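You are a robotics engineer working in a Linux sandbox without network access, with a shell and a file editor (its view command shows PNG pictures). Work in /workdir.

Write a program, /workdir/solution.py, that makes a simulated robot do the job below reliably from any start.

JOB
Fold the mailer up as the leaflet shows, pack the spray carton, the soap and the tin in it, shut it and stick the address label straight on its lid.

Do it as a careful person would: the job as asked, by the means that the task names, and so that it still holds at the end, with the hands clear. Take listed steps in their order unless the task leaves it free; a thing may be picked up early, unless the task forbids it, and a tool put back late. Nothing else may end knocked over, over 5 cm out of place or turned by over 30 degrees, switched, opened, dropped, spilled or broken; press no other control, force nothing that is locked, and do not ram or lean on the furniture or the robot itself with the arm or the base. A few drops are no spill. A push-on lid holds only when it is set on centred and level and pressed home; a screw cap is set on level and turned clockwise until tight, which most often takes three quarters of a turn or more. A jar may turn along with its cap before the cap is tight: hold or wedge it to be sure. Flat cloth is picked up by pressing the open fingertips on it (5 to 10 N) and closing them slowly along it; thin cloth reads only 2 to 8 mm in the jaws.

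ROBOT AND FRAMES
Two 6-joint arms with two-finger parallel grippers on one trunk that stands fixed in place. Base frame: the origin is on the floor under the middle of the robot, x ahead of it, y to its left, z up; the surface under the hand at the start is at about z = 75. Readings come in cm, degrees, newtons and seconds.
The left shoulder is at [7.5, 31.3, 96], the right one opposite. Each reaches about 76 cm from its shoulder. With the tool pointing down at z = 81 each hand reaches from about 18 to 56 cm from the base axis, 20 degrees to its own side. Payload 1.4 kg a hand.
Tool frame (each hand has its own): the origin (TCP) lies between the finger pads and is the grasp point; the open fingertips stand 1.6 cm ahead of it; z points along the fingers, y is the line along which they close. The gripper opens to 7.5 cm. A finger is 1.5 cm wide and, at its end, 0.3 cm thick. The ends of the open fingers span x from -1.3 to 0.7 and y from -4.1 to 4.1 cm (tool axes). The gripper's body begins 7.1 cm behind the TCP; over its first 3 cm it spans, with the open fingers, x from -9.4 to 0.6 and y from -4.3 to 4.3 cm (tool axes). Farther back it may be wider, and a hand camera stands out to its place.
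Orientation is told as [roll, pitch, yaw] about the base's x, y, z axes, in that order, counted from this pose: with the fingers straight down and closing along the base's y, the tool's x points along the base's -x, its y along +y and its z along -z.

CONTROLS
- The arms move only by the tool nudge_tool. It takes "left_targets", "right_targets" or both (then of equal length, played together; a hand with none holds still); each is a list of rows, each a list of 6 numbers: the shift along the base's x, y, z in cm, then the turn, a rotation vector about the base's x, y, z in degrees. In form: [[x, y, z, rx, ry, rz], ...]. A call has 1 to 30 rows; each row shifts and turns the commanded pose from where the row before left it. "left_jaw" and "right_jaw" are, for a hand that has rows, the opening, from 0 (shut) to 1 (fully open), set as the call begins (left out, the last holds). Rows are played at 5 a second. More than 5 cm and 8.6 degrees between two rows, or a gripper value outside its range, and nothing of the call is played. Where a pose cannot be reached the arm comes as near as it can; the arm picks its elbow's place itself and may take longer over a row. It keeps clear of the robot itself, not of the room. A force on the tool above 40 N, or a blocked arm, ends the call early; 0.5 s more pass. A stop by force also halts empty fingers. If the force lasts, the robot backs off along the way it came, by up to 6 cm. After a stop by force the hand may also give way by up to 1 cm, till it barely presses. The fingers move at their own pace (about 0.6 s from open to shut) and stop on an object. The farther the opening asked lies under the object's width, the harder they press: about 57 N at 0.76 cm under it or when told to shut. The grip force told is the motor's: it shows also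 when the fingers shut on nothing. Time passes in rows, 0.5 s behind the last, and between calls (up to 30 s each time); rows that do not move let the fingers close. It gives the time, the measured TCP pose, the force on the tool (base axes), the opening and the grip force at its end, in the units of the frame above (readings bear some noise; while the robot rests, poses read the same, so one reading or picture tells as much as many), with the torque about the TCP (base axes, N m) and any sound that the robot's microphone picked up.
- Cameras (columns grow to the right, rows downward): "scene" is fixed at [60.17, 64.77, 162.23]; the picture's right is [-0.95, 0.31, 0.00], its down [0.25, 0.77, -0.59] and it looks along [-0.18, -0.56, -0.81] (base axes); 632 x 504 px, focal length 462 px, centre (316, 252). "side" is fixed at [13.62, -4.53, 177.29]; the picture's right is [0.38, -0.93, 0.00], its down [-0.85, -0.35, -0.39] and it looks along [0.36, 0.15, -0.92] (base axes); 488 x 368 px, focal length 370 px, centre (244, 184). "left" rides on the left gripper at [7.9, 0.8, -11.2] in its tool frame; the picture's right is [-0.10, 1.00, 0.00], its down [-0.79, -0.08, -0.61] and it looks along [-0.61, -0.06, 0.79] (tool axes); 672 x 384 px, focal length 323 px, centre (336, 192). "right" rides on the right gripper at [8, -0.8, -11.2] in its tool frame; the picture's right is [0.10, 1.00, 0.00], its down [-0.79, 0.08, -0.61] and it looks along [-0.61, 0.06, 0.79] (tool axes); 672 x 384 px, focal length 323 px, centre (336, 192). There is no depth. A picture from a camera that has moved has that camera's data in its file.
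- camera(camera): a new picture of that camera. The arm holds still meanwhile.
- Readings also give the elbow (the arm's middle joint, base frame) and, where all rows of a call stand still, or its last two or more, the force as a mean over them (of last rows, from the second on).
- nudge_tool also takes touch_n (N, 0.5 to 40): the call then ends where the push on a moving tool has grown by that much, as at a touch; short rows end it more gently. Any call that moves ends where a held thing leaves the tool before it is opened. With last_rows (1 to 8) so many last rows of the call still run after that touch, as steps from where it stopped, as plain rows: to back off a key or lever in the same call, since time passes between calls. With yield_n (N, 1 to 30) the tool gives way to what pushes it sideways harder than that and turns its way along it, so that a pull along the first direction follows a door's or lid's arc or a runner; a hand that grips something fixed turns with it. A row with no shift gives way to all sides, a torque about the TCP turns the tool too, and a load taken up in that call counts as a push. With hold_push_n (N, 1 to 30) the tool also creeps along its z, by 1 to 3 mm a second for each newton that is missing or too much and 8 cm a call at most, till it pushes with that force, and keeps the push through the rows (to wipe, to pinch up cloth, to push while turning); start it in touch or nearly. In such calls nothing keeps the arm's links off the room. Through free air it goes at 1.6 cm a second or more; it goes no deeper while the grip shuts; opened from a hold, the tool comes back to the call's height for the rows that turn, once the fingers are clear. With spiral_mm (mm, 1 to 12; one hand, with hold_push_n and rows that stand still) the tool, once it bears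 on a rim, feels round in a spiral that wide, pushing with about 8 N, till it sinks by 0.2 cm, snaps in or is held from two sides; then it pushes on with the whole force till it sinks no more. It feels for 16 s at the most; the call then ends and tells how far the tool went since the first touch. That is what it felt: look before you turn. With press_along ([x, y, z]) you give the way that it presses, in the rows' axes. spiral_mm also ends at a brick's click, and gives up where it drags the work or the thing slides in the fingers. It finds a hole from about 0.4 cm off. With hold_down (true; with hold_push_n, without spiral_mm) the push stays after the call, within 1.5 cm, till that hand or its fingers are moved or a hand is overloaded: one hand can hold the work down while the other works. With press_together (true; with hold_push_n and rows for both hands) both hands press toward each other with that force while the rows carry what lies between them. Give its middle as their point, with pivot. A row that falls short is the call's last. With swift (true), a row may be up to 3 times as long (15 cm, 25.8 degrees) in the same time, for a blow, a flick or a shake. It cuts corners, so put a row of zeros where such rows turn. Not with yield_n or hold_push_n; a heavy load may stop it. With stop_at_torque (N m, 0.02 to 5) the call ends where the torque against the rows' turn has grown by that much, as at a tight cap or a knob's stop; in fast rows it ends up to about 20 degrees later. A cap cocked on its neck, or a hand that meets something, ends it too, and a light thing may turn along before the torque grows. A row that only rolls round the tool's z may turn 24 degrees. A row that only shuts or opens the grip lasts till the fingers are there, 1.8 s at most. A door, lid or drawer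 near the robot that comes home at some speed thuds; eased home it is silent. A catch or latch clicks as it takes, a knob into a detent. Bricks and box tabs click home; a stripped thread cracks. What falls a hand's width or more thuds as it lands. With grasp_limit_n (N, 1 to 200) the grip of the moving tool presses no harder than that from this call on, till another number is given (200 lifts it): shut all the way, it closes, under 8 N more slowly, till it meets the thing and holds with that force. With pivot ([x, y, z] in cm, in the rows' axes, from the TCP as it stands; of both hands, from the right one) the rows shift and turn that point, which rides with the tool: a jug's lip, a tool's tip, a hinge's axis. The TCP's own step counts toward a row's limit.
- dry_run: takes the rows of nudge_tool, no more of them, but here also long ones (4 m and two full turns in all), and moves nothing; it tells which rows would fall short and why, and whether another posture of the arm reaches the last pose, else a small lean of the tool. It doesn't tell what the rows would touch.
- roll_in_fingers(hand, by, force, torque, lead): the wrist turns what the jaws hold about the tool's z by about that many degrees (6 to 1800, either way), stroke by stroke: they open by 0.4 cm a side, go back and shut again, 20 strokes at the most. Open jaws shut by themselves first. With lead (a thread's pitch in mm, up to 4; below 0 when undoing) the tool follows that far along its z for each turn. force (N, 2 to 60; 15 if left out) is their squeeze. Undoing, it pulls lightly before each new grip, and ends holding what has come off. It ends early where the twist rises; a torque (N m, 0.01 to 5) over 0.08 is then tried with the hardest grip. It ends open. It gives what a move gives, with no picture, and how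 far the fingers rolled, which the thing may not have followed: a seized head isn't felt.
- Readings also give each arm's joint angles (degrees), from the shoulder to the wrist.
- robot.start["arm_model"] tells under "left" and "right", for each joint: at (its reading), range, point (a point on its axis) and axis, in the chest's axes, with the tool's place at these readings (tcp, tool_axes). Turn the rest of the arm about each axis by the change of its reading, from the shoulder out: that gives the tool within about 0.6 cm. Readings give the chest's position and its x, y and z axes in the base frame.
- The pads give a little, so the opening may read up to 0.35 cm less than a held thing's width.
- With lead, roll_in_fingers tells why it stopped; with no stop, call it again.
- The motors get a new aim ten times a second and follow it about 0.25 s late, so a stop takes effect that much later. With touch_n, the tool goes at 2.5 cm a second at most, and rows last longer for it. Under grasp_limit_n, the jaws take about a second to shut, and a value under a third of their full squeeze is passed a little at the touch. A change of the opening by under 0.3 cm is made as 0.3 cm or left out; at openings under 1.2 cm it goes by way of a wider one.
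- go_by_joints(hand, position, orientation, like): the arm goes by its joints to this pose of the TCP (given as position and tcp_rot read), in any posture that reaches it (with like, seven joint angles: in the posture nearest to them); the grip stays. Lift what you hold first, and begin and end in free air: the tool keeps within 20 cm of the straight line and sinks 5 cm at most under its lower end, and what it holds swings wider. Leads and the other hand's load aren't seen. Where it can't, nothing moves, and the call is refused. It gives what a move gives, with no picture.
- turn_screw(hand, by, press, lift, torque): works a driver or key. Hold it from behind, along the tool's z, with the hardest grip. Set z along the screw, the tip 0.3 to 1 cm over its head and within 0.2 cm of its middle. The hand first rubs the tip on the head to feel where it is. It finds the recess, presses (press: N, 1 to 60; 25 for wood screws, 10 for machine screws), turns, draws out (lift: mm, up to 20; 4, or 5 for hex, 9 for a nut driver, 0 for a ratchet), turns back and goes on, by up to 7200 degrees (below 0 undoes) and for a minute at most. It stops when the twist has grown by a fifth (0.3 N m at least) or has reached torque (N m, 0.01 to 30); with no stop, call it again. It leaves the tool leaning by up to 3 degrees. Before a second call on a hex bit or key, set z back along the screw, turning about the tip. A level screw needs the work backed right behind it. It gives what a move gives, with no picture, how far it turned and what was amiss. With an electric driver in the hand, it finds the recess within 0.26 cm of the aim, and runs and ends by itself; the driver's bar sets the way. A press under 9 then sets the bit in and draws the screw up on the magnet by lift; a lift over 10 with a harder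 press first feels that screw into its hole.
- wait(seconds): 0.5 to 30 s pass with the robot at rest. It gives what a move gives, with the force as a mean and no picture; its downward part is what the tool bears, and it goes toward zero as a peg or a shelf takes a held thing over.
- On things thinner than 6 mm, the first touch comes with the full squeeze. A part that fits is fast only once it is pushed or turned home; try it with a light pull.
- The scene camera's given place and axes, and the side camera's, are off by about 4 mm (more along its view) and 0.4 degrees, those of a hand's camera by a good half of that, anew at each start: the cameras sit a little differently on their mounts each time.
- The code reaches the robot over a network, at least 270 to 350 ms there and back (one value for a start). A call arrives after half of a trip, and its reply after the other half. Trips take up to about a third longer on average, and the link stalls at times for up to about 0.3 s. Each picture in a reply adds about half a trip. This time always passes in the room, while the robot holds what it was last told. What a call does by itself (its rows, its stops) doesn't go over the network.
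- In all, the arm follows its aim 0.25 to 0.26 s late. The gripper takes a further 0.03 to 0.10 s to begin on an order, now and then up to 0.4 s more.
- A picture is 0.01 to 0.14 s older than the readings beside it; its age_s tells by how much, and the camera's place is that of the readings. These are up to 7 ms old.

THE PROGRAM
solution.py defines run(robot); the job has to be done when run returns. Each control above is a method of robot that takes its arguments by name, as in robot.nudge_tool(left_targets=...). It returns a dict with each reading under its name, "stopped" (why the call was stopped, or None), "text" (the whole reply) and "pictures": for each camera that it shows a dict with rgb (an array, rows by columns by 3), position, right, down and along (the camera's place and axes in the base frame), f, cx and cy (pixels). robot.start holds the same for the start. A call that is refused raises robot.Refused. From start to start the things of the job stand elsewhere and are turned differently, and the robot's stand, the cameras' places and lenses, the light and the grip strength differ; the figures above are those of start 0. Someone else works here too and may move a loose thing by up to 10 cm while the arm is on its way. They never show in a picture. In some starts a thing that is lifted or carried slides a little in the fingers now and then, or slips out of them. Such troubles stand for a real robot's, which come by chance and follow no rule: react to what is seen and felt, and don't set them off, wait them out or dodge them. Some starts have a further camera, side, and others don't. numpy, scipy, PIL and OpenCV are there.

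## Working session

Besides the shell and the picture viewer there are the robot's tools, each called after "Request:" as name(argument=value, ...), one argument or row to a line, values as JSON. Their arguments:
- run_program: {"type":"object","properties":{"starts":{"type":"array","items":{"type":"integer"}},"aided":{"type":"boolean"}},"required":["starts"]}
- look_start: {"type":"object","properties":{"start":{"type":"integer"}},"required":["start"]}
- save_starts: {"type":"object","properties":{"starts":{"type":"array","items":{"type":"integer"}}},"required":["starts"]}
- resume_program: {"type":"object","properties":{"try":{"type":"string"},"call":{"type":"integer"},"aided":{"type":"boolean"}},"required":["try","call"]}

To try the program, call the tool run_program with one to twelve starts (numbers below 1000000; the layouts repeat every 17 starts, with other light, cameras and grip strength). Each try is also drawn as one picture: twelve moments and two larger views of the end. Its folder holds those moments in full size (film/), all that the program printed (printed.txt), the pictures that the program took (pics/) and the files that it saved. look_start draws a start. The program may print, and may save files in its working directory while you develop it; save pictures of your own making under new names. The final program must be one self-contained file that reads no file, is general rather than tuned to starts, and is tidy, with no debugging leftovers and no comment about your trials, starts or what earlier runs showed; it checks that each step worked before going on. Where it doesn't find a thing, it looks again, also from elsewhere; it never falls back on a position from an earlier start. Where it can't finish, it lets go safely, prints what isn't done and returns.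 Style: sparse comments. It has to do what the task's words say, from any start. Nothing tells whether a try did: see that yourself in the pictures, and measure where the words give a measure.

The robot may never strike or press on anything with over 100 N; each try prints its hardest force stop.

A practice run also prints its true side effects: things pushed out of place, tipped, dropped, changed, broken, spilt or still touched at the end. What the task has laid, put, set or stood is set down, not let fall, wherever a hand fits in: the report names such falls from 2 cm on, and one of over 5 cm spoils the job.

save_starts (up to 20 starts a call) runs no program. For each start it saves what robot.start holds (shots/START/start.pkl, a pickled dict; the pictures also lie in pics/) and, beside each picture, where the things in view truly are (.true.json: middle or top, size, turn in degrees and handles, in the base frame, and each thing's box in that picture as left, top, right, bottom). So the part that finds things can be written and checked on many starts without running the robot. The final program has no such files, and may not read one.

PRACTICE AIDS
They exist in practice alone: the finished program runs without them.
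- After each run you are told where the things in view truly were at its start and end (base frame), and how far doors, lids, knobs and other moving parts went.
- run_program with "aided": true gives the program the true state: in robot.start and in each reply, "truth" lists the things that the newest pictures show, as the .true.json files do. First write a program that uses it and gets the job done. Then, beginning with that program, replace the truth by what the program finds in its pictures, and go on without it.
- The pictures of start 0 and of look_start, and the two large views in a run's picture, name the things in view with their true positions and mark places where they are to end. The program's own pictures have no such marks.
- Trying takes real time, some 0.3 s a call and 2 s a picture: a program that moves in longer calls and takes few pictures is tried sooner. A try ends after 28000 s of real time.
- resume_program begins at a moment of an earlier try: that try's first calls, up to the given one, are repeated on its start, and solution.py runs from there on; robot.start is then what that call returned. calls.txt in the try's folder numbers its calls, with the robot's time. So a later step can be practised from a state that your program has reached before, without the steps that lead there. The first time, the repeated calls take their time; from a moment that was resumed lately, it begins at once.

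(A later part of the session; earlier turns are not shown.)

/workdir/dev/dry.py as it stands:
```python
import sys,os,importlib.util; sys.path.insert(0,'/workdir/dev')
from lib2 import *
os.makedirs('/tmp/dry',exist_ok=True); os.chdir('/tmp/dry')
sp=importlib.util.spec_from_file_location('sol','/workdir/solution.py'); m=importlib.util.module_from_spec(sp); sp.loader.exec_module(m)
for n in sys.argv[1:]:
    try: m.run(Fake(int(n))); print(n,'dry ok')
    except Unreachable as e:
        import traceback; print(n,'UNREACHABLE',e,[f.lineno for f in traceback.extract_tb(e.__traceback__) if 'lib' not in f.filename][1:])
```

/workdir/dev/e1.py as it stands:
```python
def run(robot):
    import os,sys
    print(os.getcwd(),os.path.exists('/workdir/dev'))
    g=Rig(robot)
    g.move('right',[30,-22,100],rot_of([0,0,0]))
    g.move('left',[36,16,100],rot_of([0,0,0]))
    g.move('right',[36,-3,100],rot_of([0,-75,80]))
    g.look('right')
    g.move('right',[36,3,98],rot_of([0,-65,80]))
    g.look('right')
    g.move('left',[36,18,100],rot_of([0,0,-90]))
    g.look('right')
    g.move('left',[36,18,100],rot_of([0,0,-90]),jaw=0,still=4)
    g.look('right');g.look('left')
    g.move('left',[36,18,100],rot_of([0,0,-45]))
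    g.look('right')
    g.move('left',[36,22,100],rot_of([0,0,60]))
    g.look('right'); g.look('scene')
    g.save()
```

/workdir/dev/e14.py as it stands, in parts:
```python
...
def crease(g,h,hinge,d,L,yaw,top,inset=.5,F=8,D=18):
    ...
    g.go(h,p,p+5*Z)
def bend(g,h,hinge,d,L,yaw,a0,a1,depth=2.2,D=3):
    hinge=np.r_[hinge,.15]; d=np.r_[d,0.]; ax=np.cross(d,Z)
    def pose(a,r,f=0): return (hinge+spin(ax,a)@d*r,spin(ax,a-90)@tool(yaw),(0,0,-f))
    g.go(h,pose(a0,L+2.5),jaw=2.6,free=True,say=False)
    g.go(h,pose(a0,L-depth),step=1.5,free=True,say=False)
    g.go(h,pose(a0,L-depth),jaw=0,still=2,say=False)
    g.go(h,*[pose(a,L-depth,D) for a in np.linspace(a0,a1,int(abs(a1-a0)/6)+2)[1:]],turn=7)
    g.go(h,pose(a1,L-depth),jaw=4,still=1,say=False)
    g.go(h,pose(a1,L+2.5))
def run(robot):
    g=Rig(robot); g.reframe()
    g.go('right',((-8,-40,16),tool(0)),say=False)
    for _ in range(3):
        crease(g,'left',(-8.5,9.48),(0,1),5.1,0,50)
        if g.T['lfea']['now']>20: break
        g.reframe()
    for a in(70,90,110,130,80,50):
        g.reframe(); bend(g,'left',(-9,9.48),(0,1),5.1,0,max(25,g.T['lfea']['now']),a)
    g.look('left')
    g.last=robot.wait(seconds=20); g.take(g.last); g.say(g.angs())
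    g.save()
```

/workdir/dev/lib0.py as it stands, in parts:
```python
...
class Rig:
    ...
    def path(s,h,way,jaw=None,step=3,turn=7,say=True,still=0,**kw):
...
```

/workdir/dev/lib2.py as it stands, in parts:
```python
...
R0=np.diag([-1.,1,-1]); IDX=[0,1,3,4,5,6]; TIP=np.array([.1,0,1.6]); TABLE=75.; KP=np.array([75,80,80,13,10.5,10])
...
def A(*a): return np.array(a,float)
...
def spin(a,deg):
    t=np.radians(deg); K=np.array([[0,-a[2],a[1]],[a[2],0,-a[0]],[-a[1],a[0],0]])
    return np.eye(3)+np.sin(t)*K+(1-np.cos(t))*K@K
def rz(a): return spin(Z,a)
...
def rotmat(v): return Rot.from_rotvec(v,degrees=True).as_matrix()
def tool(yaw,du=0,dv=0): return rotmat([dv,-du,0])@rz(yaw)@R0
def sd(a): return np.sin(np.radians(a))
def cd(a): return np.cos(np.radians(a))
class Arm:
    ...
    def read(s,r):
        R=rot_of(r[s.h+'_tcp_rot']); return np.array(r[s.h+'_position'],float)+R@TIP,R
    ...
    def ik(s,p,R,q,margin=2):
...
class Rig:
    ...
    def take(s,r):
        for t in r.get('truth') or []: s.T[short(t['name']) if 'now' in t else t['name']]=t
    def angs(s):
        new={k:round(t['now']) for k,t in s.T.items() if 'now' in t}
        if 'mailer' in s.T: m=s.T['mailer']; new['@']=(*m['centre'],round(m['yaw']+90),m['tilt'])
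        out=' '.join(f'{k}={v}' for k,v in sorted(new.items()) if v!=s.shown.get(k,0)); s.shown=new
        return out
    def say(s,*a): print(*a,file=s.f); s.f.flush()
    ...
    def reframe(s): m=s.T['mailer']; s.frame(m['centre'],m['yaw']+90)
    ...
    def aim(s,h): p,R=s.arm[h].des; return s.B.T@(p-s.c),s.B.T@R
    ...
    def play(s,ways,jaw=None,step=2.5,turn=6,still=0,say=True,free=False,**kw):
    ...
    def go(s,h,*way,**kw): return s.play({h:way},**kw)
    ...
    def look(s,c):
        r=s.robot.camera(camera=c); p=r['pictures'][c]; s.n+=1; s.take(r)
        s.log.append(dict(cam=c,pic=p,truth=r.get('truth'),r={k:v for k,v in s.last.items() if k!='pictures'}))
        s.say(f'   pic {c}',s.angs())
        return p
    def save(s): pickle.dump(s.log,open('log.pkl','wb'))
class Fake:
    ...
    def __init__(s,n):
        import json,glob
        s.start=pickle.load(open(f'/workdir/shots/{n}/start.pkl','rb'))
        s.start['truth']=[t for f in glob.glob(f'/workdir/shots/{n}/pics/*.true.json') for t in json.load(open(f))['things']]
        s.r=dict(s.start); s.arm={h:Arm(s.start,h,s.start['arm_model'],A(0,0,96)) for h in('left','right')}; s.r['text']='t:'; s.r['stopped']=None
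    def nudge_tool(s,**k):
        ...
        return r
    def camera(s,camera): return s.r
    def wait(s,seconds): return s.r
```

Request:
run_program(
  starts=[3],
  aided=true,
)

```text
start 3: the program crashed; ended at 69 s after 32 calls; force stops 0; side effects: order box left front ear is still touched; picture: runs/021_start3/film.png
truly, at the start (base frame, cm): mailer middle [40.2, 9.3, 75.1], turned -89.0 degrees; spray carton middle [42.0, 47.9, 75.9], turned -149.0 degrees; mailer inside top [40.6, 9.3, 75.3], turned -89.0 degrees; soap middle [31.4, -19.2, 75.8], turned 57.0 degrees; tin middle [29.3, 31.5, 75.8], turned 24.0 degrees; address label middle [54.8, -23.6, 82.5], turned -67.0 degrees; mailer left front ear middle [30.9, 21.1, 75.1], turned to -0.0 degrees (shut 90.0, open 0.0); mailer right front ear middle [31.5, -2.9, 75.1], turned to -0.0 degrees (shut 90.0, open 0.0); mailer left outer wall middle [39.9, 22.6, 75.1], turned to -0.0 degrees (shut 90.0, open 0.0); mailer left wall top middle [39.8, 26.3, 75.1], turned to 0.0 degrees (shut 90.0, open 0.0); mailer left inner wall middle [39.7, 30.1, 75.1], turned to 0.0 degrees (shut 90.0, open 0.0); mailer front wall middle [31.1, 9.1, 75.1], turned to 0.0 degrees (shut 90.0, open 0.0); mailer right wall top middle [40.6, -7.8, 75.1], turned to 0.0 degrees (shut 90.0, open 0.0); mailer right outer wall middle [40.5, -4.0, 75.1], turned to -0.0 degrees (shut 90.0, open 0.0); mailer right inner wall middle [40.6, -11.5, 75.1], turned to 0.0 degrees (shut 90.0, open 0.0); mailer left back ear middle [48.9, 21.5, 75.1], turned to 0.0 degrees (shut 90.0, open 0.0)
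truly, at the end (base frame, cm): mailer middle [39.8, 6.0, 75.2], turned -79.0 degrees; spray carton middle [42.0, 47.9, 75.9], turned -149.0 degrees; mailer inside top [40.2, 6.1, 75.3], turned -79.0 degrees; soap middle [31.4, -19.2, 75.8], turned 57.0 degrees; tin middle [28.3, 29.2, 75.8], turned 10.0 degrees; address label middle [54.8, -23.6, 82.5], turned -67.0 degrees; mailer left front ear middle [29.4, 12.8, 77.5], turned to 111.9 degrees (shut 90.0, open 0.0); mailer front wall middle [30.9, 4.3, 75.1], turned to 0.0 degrees (shut 90.0, open 0.0); mailer left outer wall middle [37.3, 19.1, 75.2], turned to -0.0 degrees (shut 90.0, open 0.0); mailer left wall top middle [36.6, 22.8, 75.2], turned to 0.0 degrees (shut 90.0, open 0.0); mailer left inner wall middle [35.9, 26.5, 75.2], turned to 0.0 degrees (shut 90.0, open 0.0); mailer right front ear middle [33.2, -7.4, 75.2], turned to 0.2 degrees (shut 90.0, open 0.0); mailer left back ear middle [46.4, 19.5, 75.2], turned to 0.0 degrees (shut 90.0, open 0.0); mailer back wall middle [48.7, 7.7, 75.2], turned to -0.0 degrees (shut 90.0, open 0.0); mailer right outer wall middle [42.3, -7.0, 75.2], turned to -0.0 degrees (shut 90.0, open 0.0); mailer right wall top middle [43.0, -10.8, 75.2], turned to 0.0 degrees (shut 90.0, open 0.0)
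truly, parts that move: mailer left front ear turns from 90 (shut) to 0 (open) degrees: -0 at the start, -0 to 128.1 on the way, 111.9 at the end; mailer right front ear turns from 90 (shut) to 0 (open) degrees: -0 at the start, -0 to 0.2 on the way, 0.2 at the end; mailer left outer wall turns from 90 (shut) to 0 (open) degrees: -0 at the start, -0 to 0.2 on the way, -0 at the end; mailer left wall top turns from 90 (shut) to 0 (open) degrees: 0 at the start, 0 to 0 on the way, 0 at the end; mailer left inner wall turns from 90 (shut) to 0 (open) degrees: 0 at the start, 0 to 0 on the way, 0 at the end; mailer front wall turns from 90 (shut) to 0 (open) degrees: 0 at the start, -1 to 0.5 on the way, 0 at the end; mailer right wall top turns from 90 (shut) to 0 (open) degrees: 0 at the start, 0 to 0 on the way, 0 at the end; mailer right outer wall turns from 90 (shut) to 0 (open) degrees: -0 at the start, -0 to 0.3 on the way, -0 at the end
Traceback (most recent call last):
  File "solution.py", line 33, in run
    g.reframe(); bend(g,'left',(-9,9.48),(0,1),5.1,0,max(25,g.T['lfea']['now']),a)
                 ~~~~^^^^^^^^^^^^^^^^^^^^^^^^^^^^^^^^^^^^^^^^^^^^^^^^^^^^^^^^^^^^^
  File "solution.py", line 24, in bend
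    g.go(h,pose(a1,L+2.5))
    ~~~~^^^^^^^^^^^^^^^^^^
  File "/workdir/dev/lib2.py", line 111, in go
    def go(s,h,*way,**kw): return s.play({h:way},**kw)
                                  ~~~~~~^^^^^^^^^^^^^^
  File "/workdir/dev/lib2.py", line 95, in play
    rows={h:[arms[h].row(*P[min(j,len(P)-1)]) for j in range(n)] for h,P in plans.items()}
             ~~~~~~~~~~~^^^^^^^^^^^^^^^^^^^^^
  File "/workdir/dev/lib2.py", line 57, in row
    if e>.15: raise Unreachable(f'{s.h} {p} z{R[:,2]} q{q}')
              ^^^^^^^^^^^^^^^^^^^^^^^^^^^^^^^^^^^^^^^^^^^^^^
lib2.Unreachable: left [30.14  8.96 80.97] z[-0.11  0.63 -0.77] q[ 46.1   59.13  64.18  86.   111.01  62.76]
```

```bash
cd /workdir; head -c 5000 $(ls -dt runs/*|head -1)/o.txt; python3 dev/mont.py last 3 0.6
```

```text
   pic left @=(40.2, 9.3, 75.1, 1, 0)
#5 l [-8.5 12.   0.1] e [-0.1  0.2 -0. ] F [ 1 -1 21] g 5.97 | 
#6 l [-8.5 12.   0.1] e [-0.1  0.7 -0.1] F [ 0  1 20] g 4.61 | @=(40.1, 9.4, 75.2, 1, 0)
#7 l [-8.5 10.6  2.3] e [0.5 0.6 1. ] F [ 0  4 17] g 4.58 | lfea=54
#8 l [-8.5 10.9  2.6] e [0.4 0.8 1.2] F [ 1 -1  2] g 6.06 | @=(40.1, 9.3, 75.2, 1, 0) lfea=23
#9 l [-8.5  9.4  8.9] e [-0.2 -0.2 -0. ] F [ 1  0 -3] g 6.09 | 
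#13 l [-9.  10.5  2.9] e [ 0.  -0.   0.2] F [-1  2  5] g 0.2 | @=(40.2, 8.8, 75.2, 2, 0) lfea=67
#15 l [-9.  12.1  7.3] e [-0.  -0.1 -0.1] F [-1 -1 -2] g 4.0 | @=(40.0, 8.1, 75.2, 4, 0) lfea=31
#19 l [-9.   9.5  3. ] e [-0.2  0.5  0.1] F [-4  3  6] g 0.2 | lfea=89
#21 l [-9.   9.5  7.8] e [-0.1  0.3  0. ] F [ 2 -1 -2] g 4.0 | @=(39.9, 7.1, 75.2, 6, 0) lfea=43
#25 l [-9.   8.5  2.9] e [0.  0.4 0.6] F [-2  2  6] g 0.2 | @=(39.8, 7.3, 75.2, 8, 0) lfea=108
#27 l [-9.   6.9  7.3] e [ 0.1 -0.1  0.1] F [ 0  1 -2] g 4.0 | @=(39.8, 6.0, 75.2, 10, 0) lfea=54
#31 l [-9.   7.6  2.4] e [0.3 0.3 1.3] F [-1  2  8] g 0.2 | @=(39.8, 6.0, 75.2, 11, 0) lfea=128
/workdir/runs/021_start3 1
```

```bash
cd /workdir; python3 - <<'EOF'
s=open('dev/e14.py').read()
s=s[:s.index('def bend')]+'''
def run(robot):
    g=Rig(robot); g.reframe()
    g.go('right',((-8,-40,16),tool(0)),say=False)
    for _ in range(3):
        crease(g,'left',(-8.5,9.48),(0,1),5.1,0,50)
        if g.T['lfea']['now']>20: break
        g.reframe()
    g.reframe()
    P=lambda a,r=3.5:A(-9,9.48+r*cd(a),.15+r*sd(a))+.35*A(0,sd(a),-cd(a))
    g.go('left',((-9,17,8),tool(0,0,-45)),jaw=0,say=False,free=True)
    g.go('right',((-9,-2,6),tool(0,0,35)),jaw=0,say=False,free=True)
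    g.go('right',(-9,0,1.5),free=True,say=False); g.go('right',(-9,0,.3),((-9,0,.3),None,(0,0,-15)),step=.6)
    g.go('left',(-9,16.5,1.2),(-9,14,1),say=False)
    def sweep(a0,a1): return [(P(a),tool(0,0,-np.interp(a,[30,120],[45,25]))) for a in np.linspace(a0,a1,int(abs(a1-a0)/12)+2)]
    for a,w in((90,0),(90,25),(90,0),(130,0),(160,0),(180,0),(180,20)):
        g.go('left',*sweep(20,a),step=1.5,still=1)
        if a==180: g.go('left',(P(a),None,(0,0,-10)))
        if w: g.last=robot.wait(seconds=w); g.take(g.last)
        g.go('left',*sweep(a,20),step=1.5)
    g.last=robot.wait(seconds=25); g.take(g.last); g.say('later',g.angs())
    g.go('left',(-9,14,9),((-9,6,9),tool(0,0,-22)),(-9,6,3),say=False)
    Q=lambda a,r=3.5:A(-9,9.48+r*cd(a),.15+r*sd(a))-.35*A(0,sd(a),-cd(a))
    for a in(60,30,5):
        g.go('left',*[Q(b) for b in np.linspace(130,a,8)],step=1.5,still=1)
        g.go('left',*[Q(b) for b in np.linspace(a,130,8)],step=1.5,still=1)
    g.save()
'''
open('dev/e15.py','w').write(s)
EOF
cp dev/e15.py solution.py; python3 dev/dry.py 3
```

```text
3 dry ok
```

Request:
run_program(
  starts=[3],
  aided=true,
)

```text
start 3: the program ran to its end; ended at 177 s after 40 calls; force stops 0; side effects: order box front is still touched; picture: runs/022_start3/film.png
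truly, at the start (base frame, cm): mailer middle [40.2, 9.3, 75.1], turned -89.0 degrees; spray carton middle [42.0, 47.9, 75.9], turned -149.0 degrees; mailer inside top [40.6, 9.3, 75.3], turned -89.0 degrees; soap middle [31.4, -19.2, 75.8], turned 57.0 degrees; tin middle [29.3, 31.5, 75.8], turned 24.0 degrees; address label middle [54.8, -23.6, 82.5], turned -67.0 degrees; mailer left front ear middle [30.9, 21.1, 75.1], turned to -0.0 degrees (shut 90.0, open 0.0); mailer right front ear middle [31.5, -2.9, 75.1], turned to -0.0 degrees (shut 90.0, open 0.0); mailer left outer wall middle [39.9, 22.6, 75.1], turned to -0.0 degrees (shut 90.0, open 0.0); mailer left wall top middle [39.8, 26.3, 75.1], turned to 0.0 degrees (shut 90.0, open 0.0); mailer left inner wall middle [39.7, 30.1, 75.1], turned to 0.0 degrees (shut 90.0, open 0.0); mailer front wall middle [31.1, 9.1, 75.1], turned to 0.0 degrees (shut 90.0, open 0.0); mailer right wall top middle [40.6, -7.8, 75.1], turned to 0.0 degrees (shut 90.0, open 0.0); mailer right outer wall middle [40.5, -4.0, 75.1], turned to -0.0 degrees (shut 90.0, open 0.0); mailer right inner wall middle [40.6, -11.5, 75.1], turned to 0.0 degrees (shut 90.0, open 0.0); mailer left back ear middle [48.9, 21.5, 75.1], turned to 0.0 degrees (shut 90.0, open 0.0)
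truly, at the end (base frame, cm): mailer middle [40.1, 9.4, 75.2], turned -89.0 degrees; spray carton middle [42.0, 47.9, 75.9], turned -149.0 degrees; mailer inside top [40.5, 9.4, 75.3], turned -89.0 degrees; soap middle [31.4, -19.2, 75.8], turned 57.0 degrees; tin middle [29.3, 31.5, 75.8], turned 24.0 degrees; address label middle [54.8, -23.6, 82.5], turned -67.0 degrees; mailer front wall middle [31.1, 9.2, 75.1], turned to 0.0 degrees (shut 90.0, open 0.0); mailer left front ear middle [30.9, 20.4, 77.0], turned to 48.3 degrees (shut 90.0, open 0.0); mailer right front ear middle [31.4, -2.8, 75.2], turned to 0.0 degrees (shut 90.0, open 0.0); mailer left outer wall middle [39.8, 22.7, 75.2], turned to 0.2 degrees (shut 90.0, open 0.0); mailer left wall top middle [39.7, 26.5, 75.2], turned to -0.0 degrees (shut 90.0, open 0.0); mailer right outer wall middle [40.4, -3.9, 75.2], turned to 0.0 degrees (shut 90.0, open 0.0); mailer left inner wall middle [39.7, 30.2, 75.2], turned to -0.1 degrees (shut 90.0, open 0.0); mailer right wall top middle [40.5, -7.7, 75.2], turned to -0.0 degrees (shut 90.0, open 0.0); mailer back wall middle [49.2, 9.6, 75.2], turned to -0.0 degrees (shut 90.0, open 0.0); mailer left back ear middle [48.8, 21.6, 75.2], turned to 0.0 degrees (shut 90.0, open 0.0)
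truly, parts that move: mailer left front ear turns from 90 (shut) to 0 (open) degrees: -0 at the start, -0 to 172 on the way, 48.3 at the end; mailer right front ear turns from 90 (shut) to 0 (open) degrees: -0 at the start, -0 to -0 on the way, 0 at the end; mailer left outer wall turns from 90 (shut) to 0 (open) degrees: -0 at the start, -0 to 0.5 on the way, 0.2 at the end; mailer left wall top turns from 90 (shut) to 0 (open) degrees: 0 at the start, 0 to 0 on the way, -0 at the end; mailer left inner wall turns from 90 (shut) to 0 (open) degrees: 0 at the start, -0.1 to 0 on the way, -0.1 at the end; mailer front wall turns from 90 (shut) to 0 (open) degrees: 0 at the start, 0 to 0.1 on the way, 0 at the end; mailer right wall top turns from 90 (shut) to 0 (open) degrees: 0 at the start, 0 to 0 on the way, -0 at the end; mailer right outer wall turns from 90 (shut) to 0 (open) degrees: -0 at the start, -0 to -0 on the way, 0 at the end
```

```bash
cd /workdir; head -c 5000 $(ls -dt runs/*|head -1)/o.txt
```

```text
   pic left @=(40.2, 9.3, 75.1, 1, 0)
#5 l [-8.5 12.   0.1] e [-0.1  0.2  0. ] F [ 1 -1 19] g 5.97 | 
#6 l [-8.5 12.   0.1] e [-0.1  0.7 -0.1] F [-1  1 20] g 4.61 | @=(40.1, 9.4, 75.2, 1, 0)
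#7 l [-8.5 10.6  2.3] e [0.5 0.6 1. ] F [ 1  4 16] g 4.58 | lfea=54
#8 l [-8.5 10.9  2.6] e [0.4 0.8 1.2] F [ 3 -2  2] g 6.09 | @=(40.1, 9.3, 75.2, 1, 0) lfea=23
#9 l [-8.5  9.4  8.9] e [-0.2 -0.2 -0.1] F [-1  1 -2] g 6.12 | 
#13 r [-9.   0.   0.3] e [-0.  -0.1  0. ] F [ 0 -3 20] g 0.0 | @=(40.1, 9.4, 75.1, 1, 0)
#15 l [-9.   9.8  3.7] e [0.3 0.5 0.1] F [ 4  2 -3] g 0.0 | @=(40.1, 9.4, 75.2, 1, 0) lfea=82
#16 l [-9.  12.9  1. ] e [0. 0. 0.] F [-3 -1  2] g 0.0 | lfea=41
#17 l [-9.   9.8  3.7] e [0.3 0.2 0.1] F [ 3  3 -1] g 0.0 | lfea=86
#18 l [-9.  12.9  1. ] e [-0.  -0.1  0. ] F [-2 -1  1] g 0.0 | lfea=50
#19 l [-9.   9.8  3.7] e [0.2 0.2 0.2] F [ 2  1 -2] g 0.0 | lfea=87
#20 l [-9.  12.9  1. ] e [0.  0.2 0. ] F [-1 -1  1] g 0.0 | lfea=50
#21 l [-9.   7.5  3.1] e [0.1 0.1 0. ] F [-1  1  2] g 0.0 | lfea=125
#22 l [-9.  12.9  1. ] e [ 0.1  0.1 -0.1] F [-2 -1  1] g 0.0 | lfea=64
#23 l [-9.   6.3  1.7] e [0.  0.2 0.2] F [0 0 3] g 0.0 | lfea=149
#24 l [-9.  12.9  1. ] e [ 0.1 -0.  -0. ] F [-3 -3  2] g 0.0 | lfea=78
#25 l [-9.   6.   0.5] e [-0.   0.   0.3] F [1 1 2] g 0.0 | lfea=168
#26 l [-9.   6.   0.5] e [-0.   0.2 -0.2] F [ 2  1 11] g 0.0 | lfea=172
#27 l [-9.  12.9  1. ] e [0.1 0.2 0. ] F [-3 -3  2] g 0.0 | lfea=97
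#28 l [-9.   6.   0.5] e [ 0.  -0.   0.1] F [0 0 2] g 0.0 | lfea=170
#29 l [-9.   6.   0.5] e [ 0.   0.1 -0.1] F [ 0  0 12] g 0.0 | lfea=172
#30 l [-9.  12.9  1. ] e [0. 0. 0.] F [-2  0  1] g 0.0 | lfea=104
later 
#32 l [-9.  10.9  3.4] e [ 0.  -0.1  0.2] F [-1 -1  1] g 0.0 | lfea=65
#33 l [-9.   7.   2.6] e [-0.1 -0.1  0.1] F [-1  1  1] g 0.0 | lfea=84
#34 l [-9.  12.3  2.2] e [ 0.2 -0.1  0.1] F [ 0 -1  2] g 0.0 | lfea=39
#35 l [-9.   7.   2.6] e [ 0.3 -0.   0. ] F [0 1 1] g 0.0 | lfea=70
#36 l [-9.  12.9  0.8] e [ 0.2 -0.3  0.3] F [ 1 -1  2] g 0.0 | lfea=18
#37 l [-9.   7.   2.6] e [0.1 0.1 0. ] F [0 1 1] g 0.0 | lfea=48
```

```bash
cd /workdir; cat > dev/reach.py <<'EOF'
import sys; sys.path.insert(0,'/workdir/dev')
from lib2 import *
st=pickle.load(open('/workdir/shots/3/start.pkl','rb')); ARM={h:Arm(st,h,st['arm_model'],A(0,0,96)) for h in('left','right')}
def solve(h,p,R):
    a=ARM[h]; sg=1 if h=='left' else -1
    head=np.degrees(np.arctan2(p[1]-30*sg,p[0]-6)); best=None
    for j6 in(0,-80,80):
        q,e=a.ik(A(*p)+75*Z,R,A(-sg*head,40,80,50,90,j6))
        if e<.15: return q
def lean(h,du,out): return rotmat([(-1 if h=='left' else 1)*out,-du,0])
if __name__=='__main__':
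    def crease(h,c,hinge,d,L,yaw,ln):
        d=A(*d,0); ax=np.cross(d,Z); inner=A(*c,0)+A(*hinge,0)-.5*d; top=-9
        for a in(-3,10,20,30,35,40,45,50,55,60,65):
            if solve(h,inner+spin(ax,a)@d*L/2,spin(ax,a)@spin(d,ln)@tool(yaw)) is None: break
            top=a
        return top
    for c in((29,0),(29,10),(33,5),(37,0),(37,5),(37,10),(40,0)):
        print(c,'back ear L',[crease('left',c,(8.5,9.48),(0,1),5,0,-l) for l in(0,10,20,30)],'R',[crease('right',c,(8.5,-9.48),(0,-1),5,0,l) for l in(0,10,20,30)],
          'side L',[crease('left',c,(0,17.4),(0,1),7,0,-l) for l in(0,15)],'R',[crease('right',c,(0,-17.4),(0,-1),7,0,l) for l in(0,15)],
          'front L',[crease('left',c,(-5.64,6),(-1,0),7,-90,l) for l in(0,15,30)],'R',[crease('right',c,(-5.64,-6),(-1,0),7,90,-l) for l in(0,15,30)])
EOF
python3 dev/reach.py
```

```text
(29, 0) back ear L [35, 45, 55, 60] R [35, 45, 55, 60] side L [60, 65] R [60, 65] front L [50, 60, 65] R [50, 60, 65]
(29, 10) back ear L [55, 60, 65, 65] R [20, 30, 35, 45] side L [65, 65] R [45, 50] front L [55, 60, 65] R [40, 55, 65]
(33, 5) back ear L [40, 50, 60, 65] R [20, 30, 40, 50] side L [60, 65] R [45, 55] front L [45, 55, 60] R [40, 50, 60]
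(37, 0) back ear L [20, 35, 45, 60] R [20, 35, 45, 60] side L [50, 65] R [50, 65] front L [40, 45, 55] R [40, 45, 55]
(37, 5) back ear L [30, 45, 55, 65] R [10, 20, 35, 45] side L [60, 65] R [45, 55] front L [40, 45, 50] R [35, 45, 55]
(37, 10) back ear L [40, 55, 65, 65] R [-3, 10, 20, 35] side L [65, 65] R [35, 45] front L [45, 50, 50] R [20, 40, 50]
(40, 0) back ear L [10, 30, 40, 55] R [10, 30, 40, 55] side L [50, 60] R [50, 60] front L [35, 40, 50] R [35, 40, 50]
```

```bash
cd /workdir; cat > dev/job.py <<'EOF'
import sys; sys.path.insert(0,'/workdir/dev')
from lib2 import *
H={1:'left',-1:'right'}; S={1:'l',-1:'r'}
def now(g,k,d=0): return g.T[k]['now'] if k in g.T else d
def park(g,*sides,z=18):
    for sg in sides:
        p,R=g.aim(H[sg]); g.go(H[sg],(A(p[0],p[1],max(p[2],z-6)),R),say=False,step=3)
    g.play({H[sg]:[(g.B.T@(A(27,sg*30+g.c[1]/2,75+z)-g.c),g.B.T@tool(0))] for sg in sides},step=4,turn=8,say=False)
def press(g,h,p,R,F=18,jaw=0,z=10):
    p=A(*p); g.go(h,(p+z*Z,R),jaw=jaw,step=4,turn=8,say=False,free=True)
    g.go(h,p+1.3*Z,say=False,free=True); g.go(h,p,(p,None,-F*Z),step=.7)
def leave(g,h,d=7):
    p,R=g.aim(h); g.go(h,p,p-R[:,2]*d,say=False)
def place(g,target):
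    g.reframe(); c0=g.c.copy(); a0=np.degrees(np.arctan2(g.B[1,0],g.B[0,0])); P={sg:A(0,14*sg,.3) for sg in H}
    R=g.B.T@tool(0,10)
    g.play({H[s]:[(P[s]+8*Z,R)] for s in H},jaw=0,step=4,say=False,free=True)
    g.play({H[s]:[P[s]+1.3*Z] for s in H},say=False,free=True)
    g.play({H[s]:[P[s],(P[s],None,-8*Z)] for s in H},step=.7,say=False)
    d=g.B.T@(A(*target,75)-c0); n=6
    def at(s,t):
        Q=rz(-a0*t); way=Q@P[s]+d*t; v=rz(-a0*(t+.01))@P[s]+d*(t+.01)-way
        return way,Q@R,-8*Z+3*v/(np.linalg.norm(v)+1e-3)
    g.play({H[s]:[at(s,k/n) for k in range(1,n+1)] for s in H},step=1,turn=3,still=1)
    g.play({H[s]:[at(s,1)[0],at(s,1)[0]+8*Z] for s in H}); g.reframe()
def crease(g,h,hinge,d,L,R0,top,inset=.6,F=8,D=18):
    hinge=A(*hinge,0); d=A(*d,0); ax=np.cross(d,Z)
    gap=min(7.5,L+inset+.6); inner=hinge+d*(L+.35-gap if gap==7.5 else -inset)+.3*Z
    def pose(a,gp,f=0,up=0): return (inner+spin(ax,a)@d*gp/2+up*Z,spin(ax,a)@R0,-f*Z)
    a0=-3.5
    g.go(h,pose(a0,gap,up=9),jaw=gap,free=True,say=False,grasp_limit_n=F,step=4,turn=8)
    g.go(h,pose(a0,gap,up=1.3),free=True,say=False); g.look(h)
    g.go(h,pose(a0,gap),pose(a0,gap,D),step=.5,say=False)
    g.go(h,pose(a0,gap,D),jaw=0,still=3); gp=max(g.gap(h),L)
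    g.go(h,*[pose(a,gp,D*.8) for a in np.arange(top,0,-6)[::-1]],turn=7)
    g.go(h,pose(top,gp+1,2),jaw=min(7.5,gp+1),still=1,grasp_limit_n=200,say=False)
    p=g.aim(h)[0]-g.aim(h)[1][:,2]*2
    g.go(h,p,(p+5*Z,R0))
def back_ear(g,sg):
    h,o=H[sg],H[-sg]; k=S[sg]+'bea'
    for _ in range(3):
        crease(g,h,(8.5,9.48*sg),(0,sg),5.1,tool(0,30),48); g.reframe()
        if now(g,k)>15: break
    P=lambda a,r=3.5:A(8.5,sg*(9.48+r*cd(a)+.35*sd(a)),.15+r*sd(a)-.35*cd(a))
    R=lambda a:tool(0,15,-sg*np.interp(a,[30,120],[45,25]))
    g.go(h,(A(8.5,17*sg,8),R(0)),jaw=0,say=False,free=True,turn=8)
    press(g,o,(8.5,-sg*.5,.3),tool(0,20,sg*32),15)
    g.go(h,(8.5,16*sg,1.0),(8.5,14*sg,.9),say=False)
    g.go(h,*[(P(a),R(a)) for a in np.linspace(20,180,14)],(P(180),None,-10*Z),step=1.5,still=2)
    g.go(h,*[(P(a,r),R(a)) for a,r in((180,3.5),(150,3.5),(120,3.8),(90,4.5),(70,7))],step=1.5)
    leave(g,o,9); park(g,-sg); park(g,sg)
def raise_back(g,a0,a1):
    h='right'; e=now(g,'rbea',97)
    def pose(a,F=O,back=0):
        R=tool(0,np.interp(a,[0,90],[8,40]))
        return (A(5.64,-9.48+3.3*-cd(e),.15)+spin(Y,-a)@A(4.2,0,3.6)+R[:,2]*(1-back),R,F)
    g.go(h,pose(a0,back=8),jaw=4,step=4,free=True,say=False); g.go(h,pose(a0),free=True,say=False,step=1.5); g.look(h)
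    g.go(h,pose(a0),jaw=0,grasp_limit_n=18,still=3)
    for b in np.arange(a1,a0,-30)[::-1]:
        g.go(h,*[pose(a,-2*Z) for a in np.linspace(max(a0,b-30),b,5)[1:]],step=1)
    return pose
def back_wall(g):
    g.reframe(); press(g,'left',(3.2,4,.3),tool(0,20,-25),18)
    pose=raise_back(g,0,88)
    g.go('right',*[pose(a) for a in(75,60,50)],step=1.5)
    g.go('right',pose(50),jaw=4,grasp_limit_n=200,still=1,say=False); leave(g,'right'); leave(g,'left'); park(g,1,-1); g.say(g.angs())
def front_wall(g):
    h='left'; V=5.5
    for _ in range(3):
        g.reframe(); crease(g,h,(-5.64,V),(-1,0),6.86,tool(-90,0,-25),44)
        if now(g,'fwa')>12: break
    g.reframe(); R=tool(-90,8,-25)
    g.go(h,(A(-13.5,V,7),R),jaw=0,say=False,free=True)
    press(g,'right',(3.2,-2,.3),tool(0,5,28),20)
    g.go(h,(-13.5,V,.8),say=False,free=True)
    g.go(h,((-12.4,V,.8),R,3*X),((-11.7,V,2.1),R,4*X),((-10.4,V,3.2),R,4*X),step=.7)
    g.go(h,((-8.4,V,4.2),R,4*X),((-6,V,4.7),R,4*X),step=1)
    P=lambda a,r=4.8:A(-5.64-r*cd(a)-.35*sd(a),V,.15+r*sd(a)-.35*cd(a))
    N=lambda a:A(sd(a),0,cd(a))
    g.go(h,*[(P(a),R,5*N(a)) for a in(105,120,135,150)],step=1)
    g.go(h,*[(P(a),R,6*N(a)) for a in(160,170)],step=1,still=1)
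    g.go(h,*[P(a,r) for a,r in((150,4.8),(120,5),(95,5.5),(75,6),(70,9))],step=1.5)
    leave(g,'right',10); park(g,-1); park(g,1); g.say(g.angs())
def front_ear(g,sg):
    h,o=H[sg],H[-sg]; g.reframe()
    Ro=tool(sg*90,0,sg*28); p=A(-5.8,-sg*4.5,4.3)
    g.go(o,(p-Ro[:,2]*8,Ro),jaw=5,step=4,turn=8,say=False,free=True); g.go(o,p,say=False,free=True)
    g.go(o,p,jaw=0,still=2,say=False); g.go(o,(p,None,-12*Z))
    R=tool(-sg*90,0,-sg*28); P=lambda u,v,z=4:A(u-3.9,sg*v,z)
    g.go(h,(P(-7.3,12.3,11),R),jaw=7.5,step=4,turn=8,say=False,free=True); g.go(h,P(-7.3,12.3),free=True); g.look(h)
    g.go(h,P(-3.5,12.3),P(-2.3,10.5),step=1)
    g.go(h,P(-2.4,7.2),step=1)
    g.go(h,P(-1.6,6.5),jaw=0,still=5,step=.3)
    g.go(h,P(-1.6,6.5),jaw=7.5,still=1); leave(g,h,8); g.look(h)
    g.go(o,p,jaw=4,still=1,say=False); leave(g,o,8); park(g,1,-1); g.say(g.angs())
def stages(g,L):
    for f,*a in L:
        g.say('==',f.__name__,a,'after call',g.n)
        f(g,*a)
    g.look('scene'); g.save()
EOF
cat > solution.py <<'EOF'
import sys; sys.path.insert(0,'/workdir/dev')
from job import *
def run(robot):
    g=Rig(robot); g.reframe()
    stages(g,[(park,1,-1),(place,(36,3)),(back_ear,1),(back_ear,-1),(back_wall,),(front_wall,),(front_ear,1),(front_ear,-1)])
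EOF
sed -i 's/    def camera(s,camera): return s.r/    def camera(s,camera): return dict(s.r,pictures={camera:None})/' dev/lib2.py
cat >> dev/dry.py <<'EOF'
EOF
python3 - <<'EOF'
s=open('/workdir/dev/lib2.py').read()
s=s.replace("""        s.r=dict(s.start);""","""        import os
        if os.environ.get('AT'):
            for t in s.start['truth']:
                if t['name']=='mailer': t['centre']=[*map(float,os.environ['AT'].split(',')),75.1]; t['yaw']=-90
        s.r=dict(s.start);""")
open('/workdir/dev/lib2.py','w').write(s)
EOF
AT=36,3 python3 dev/dry.py 3
```

```text
3 dry ok
```

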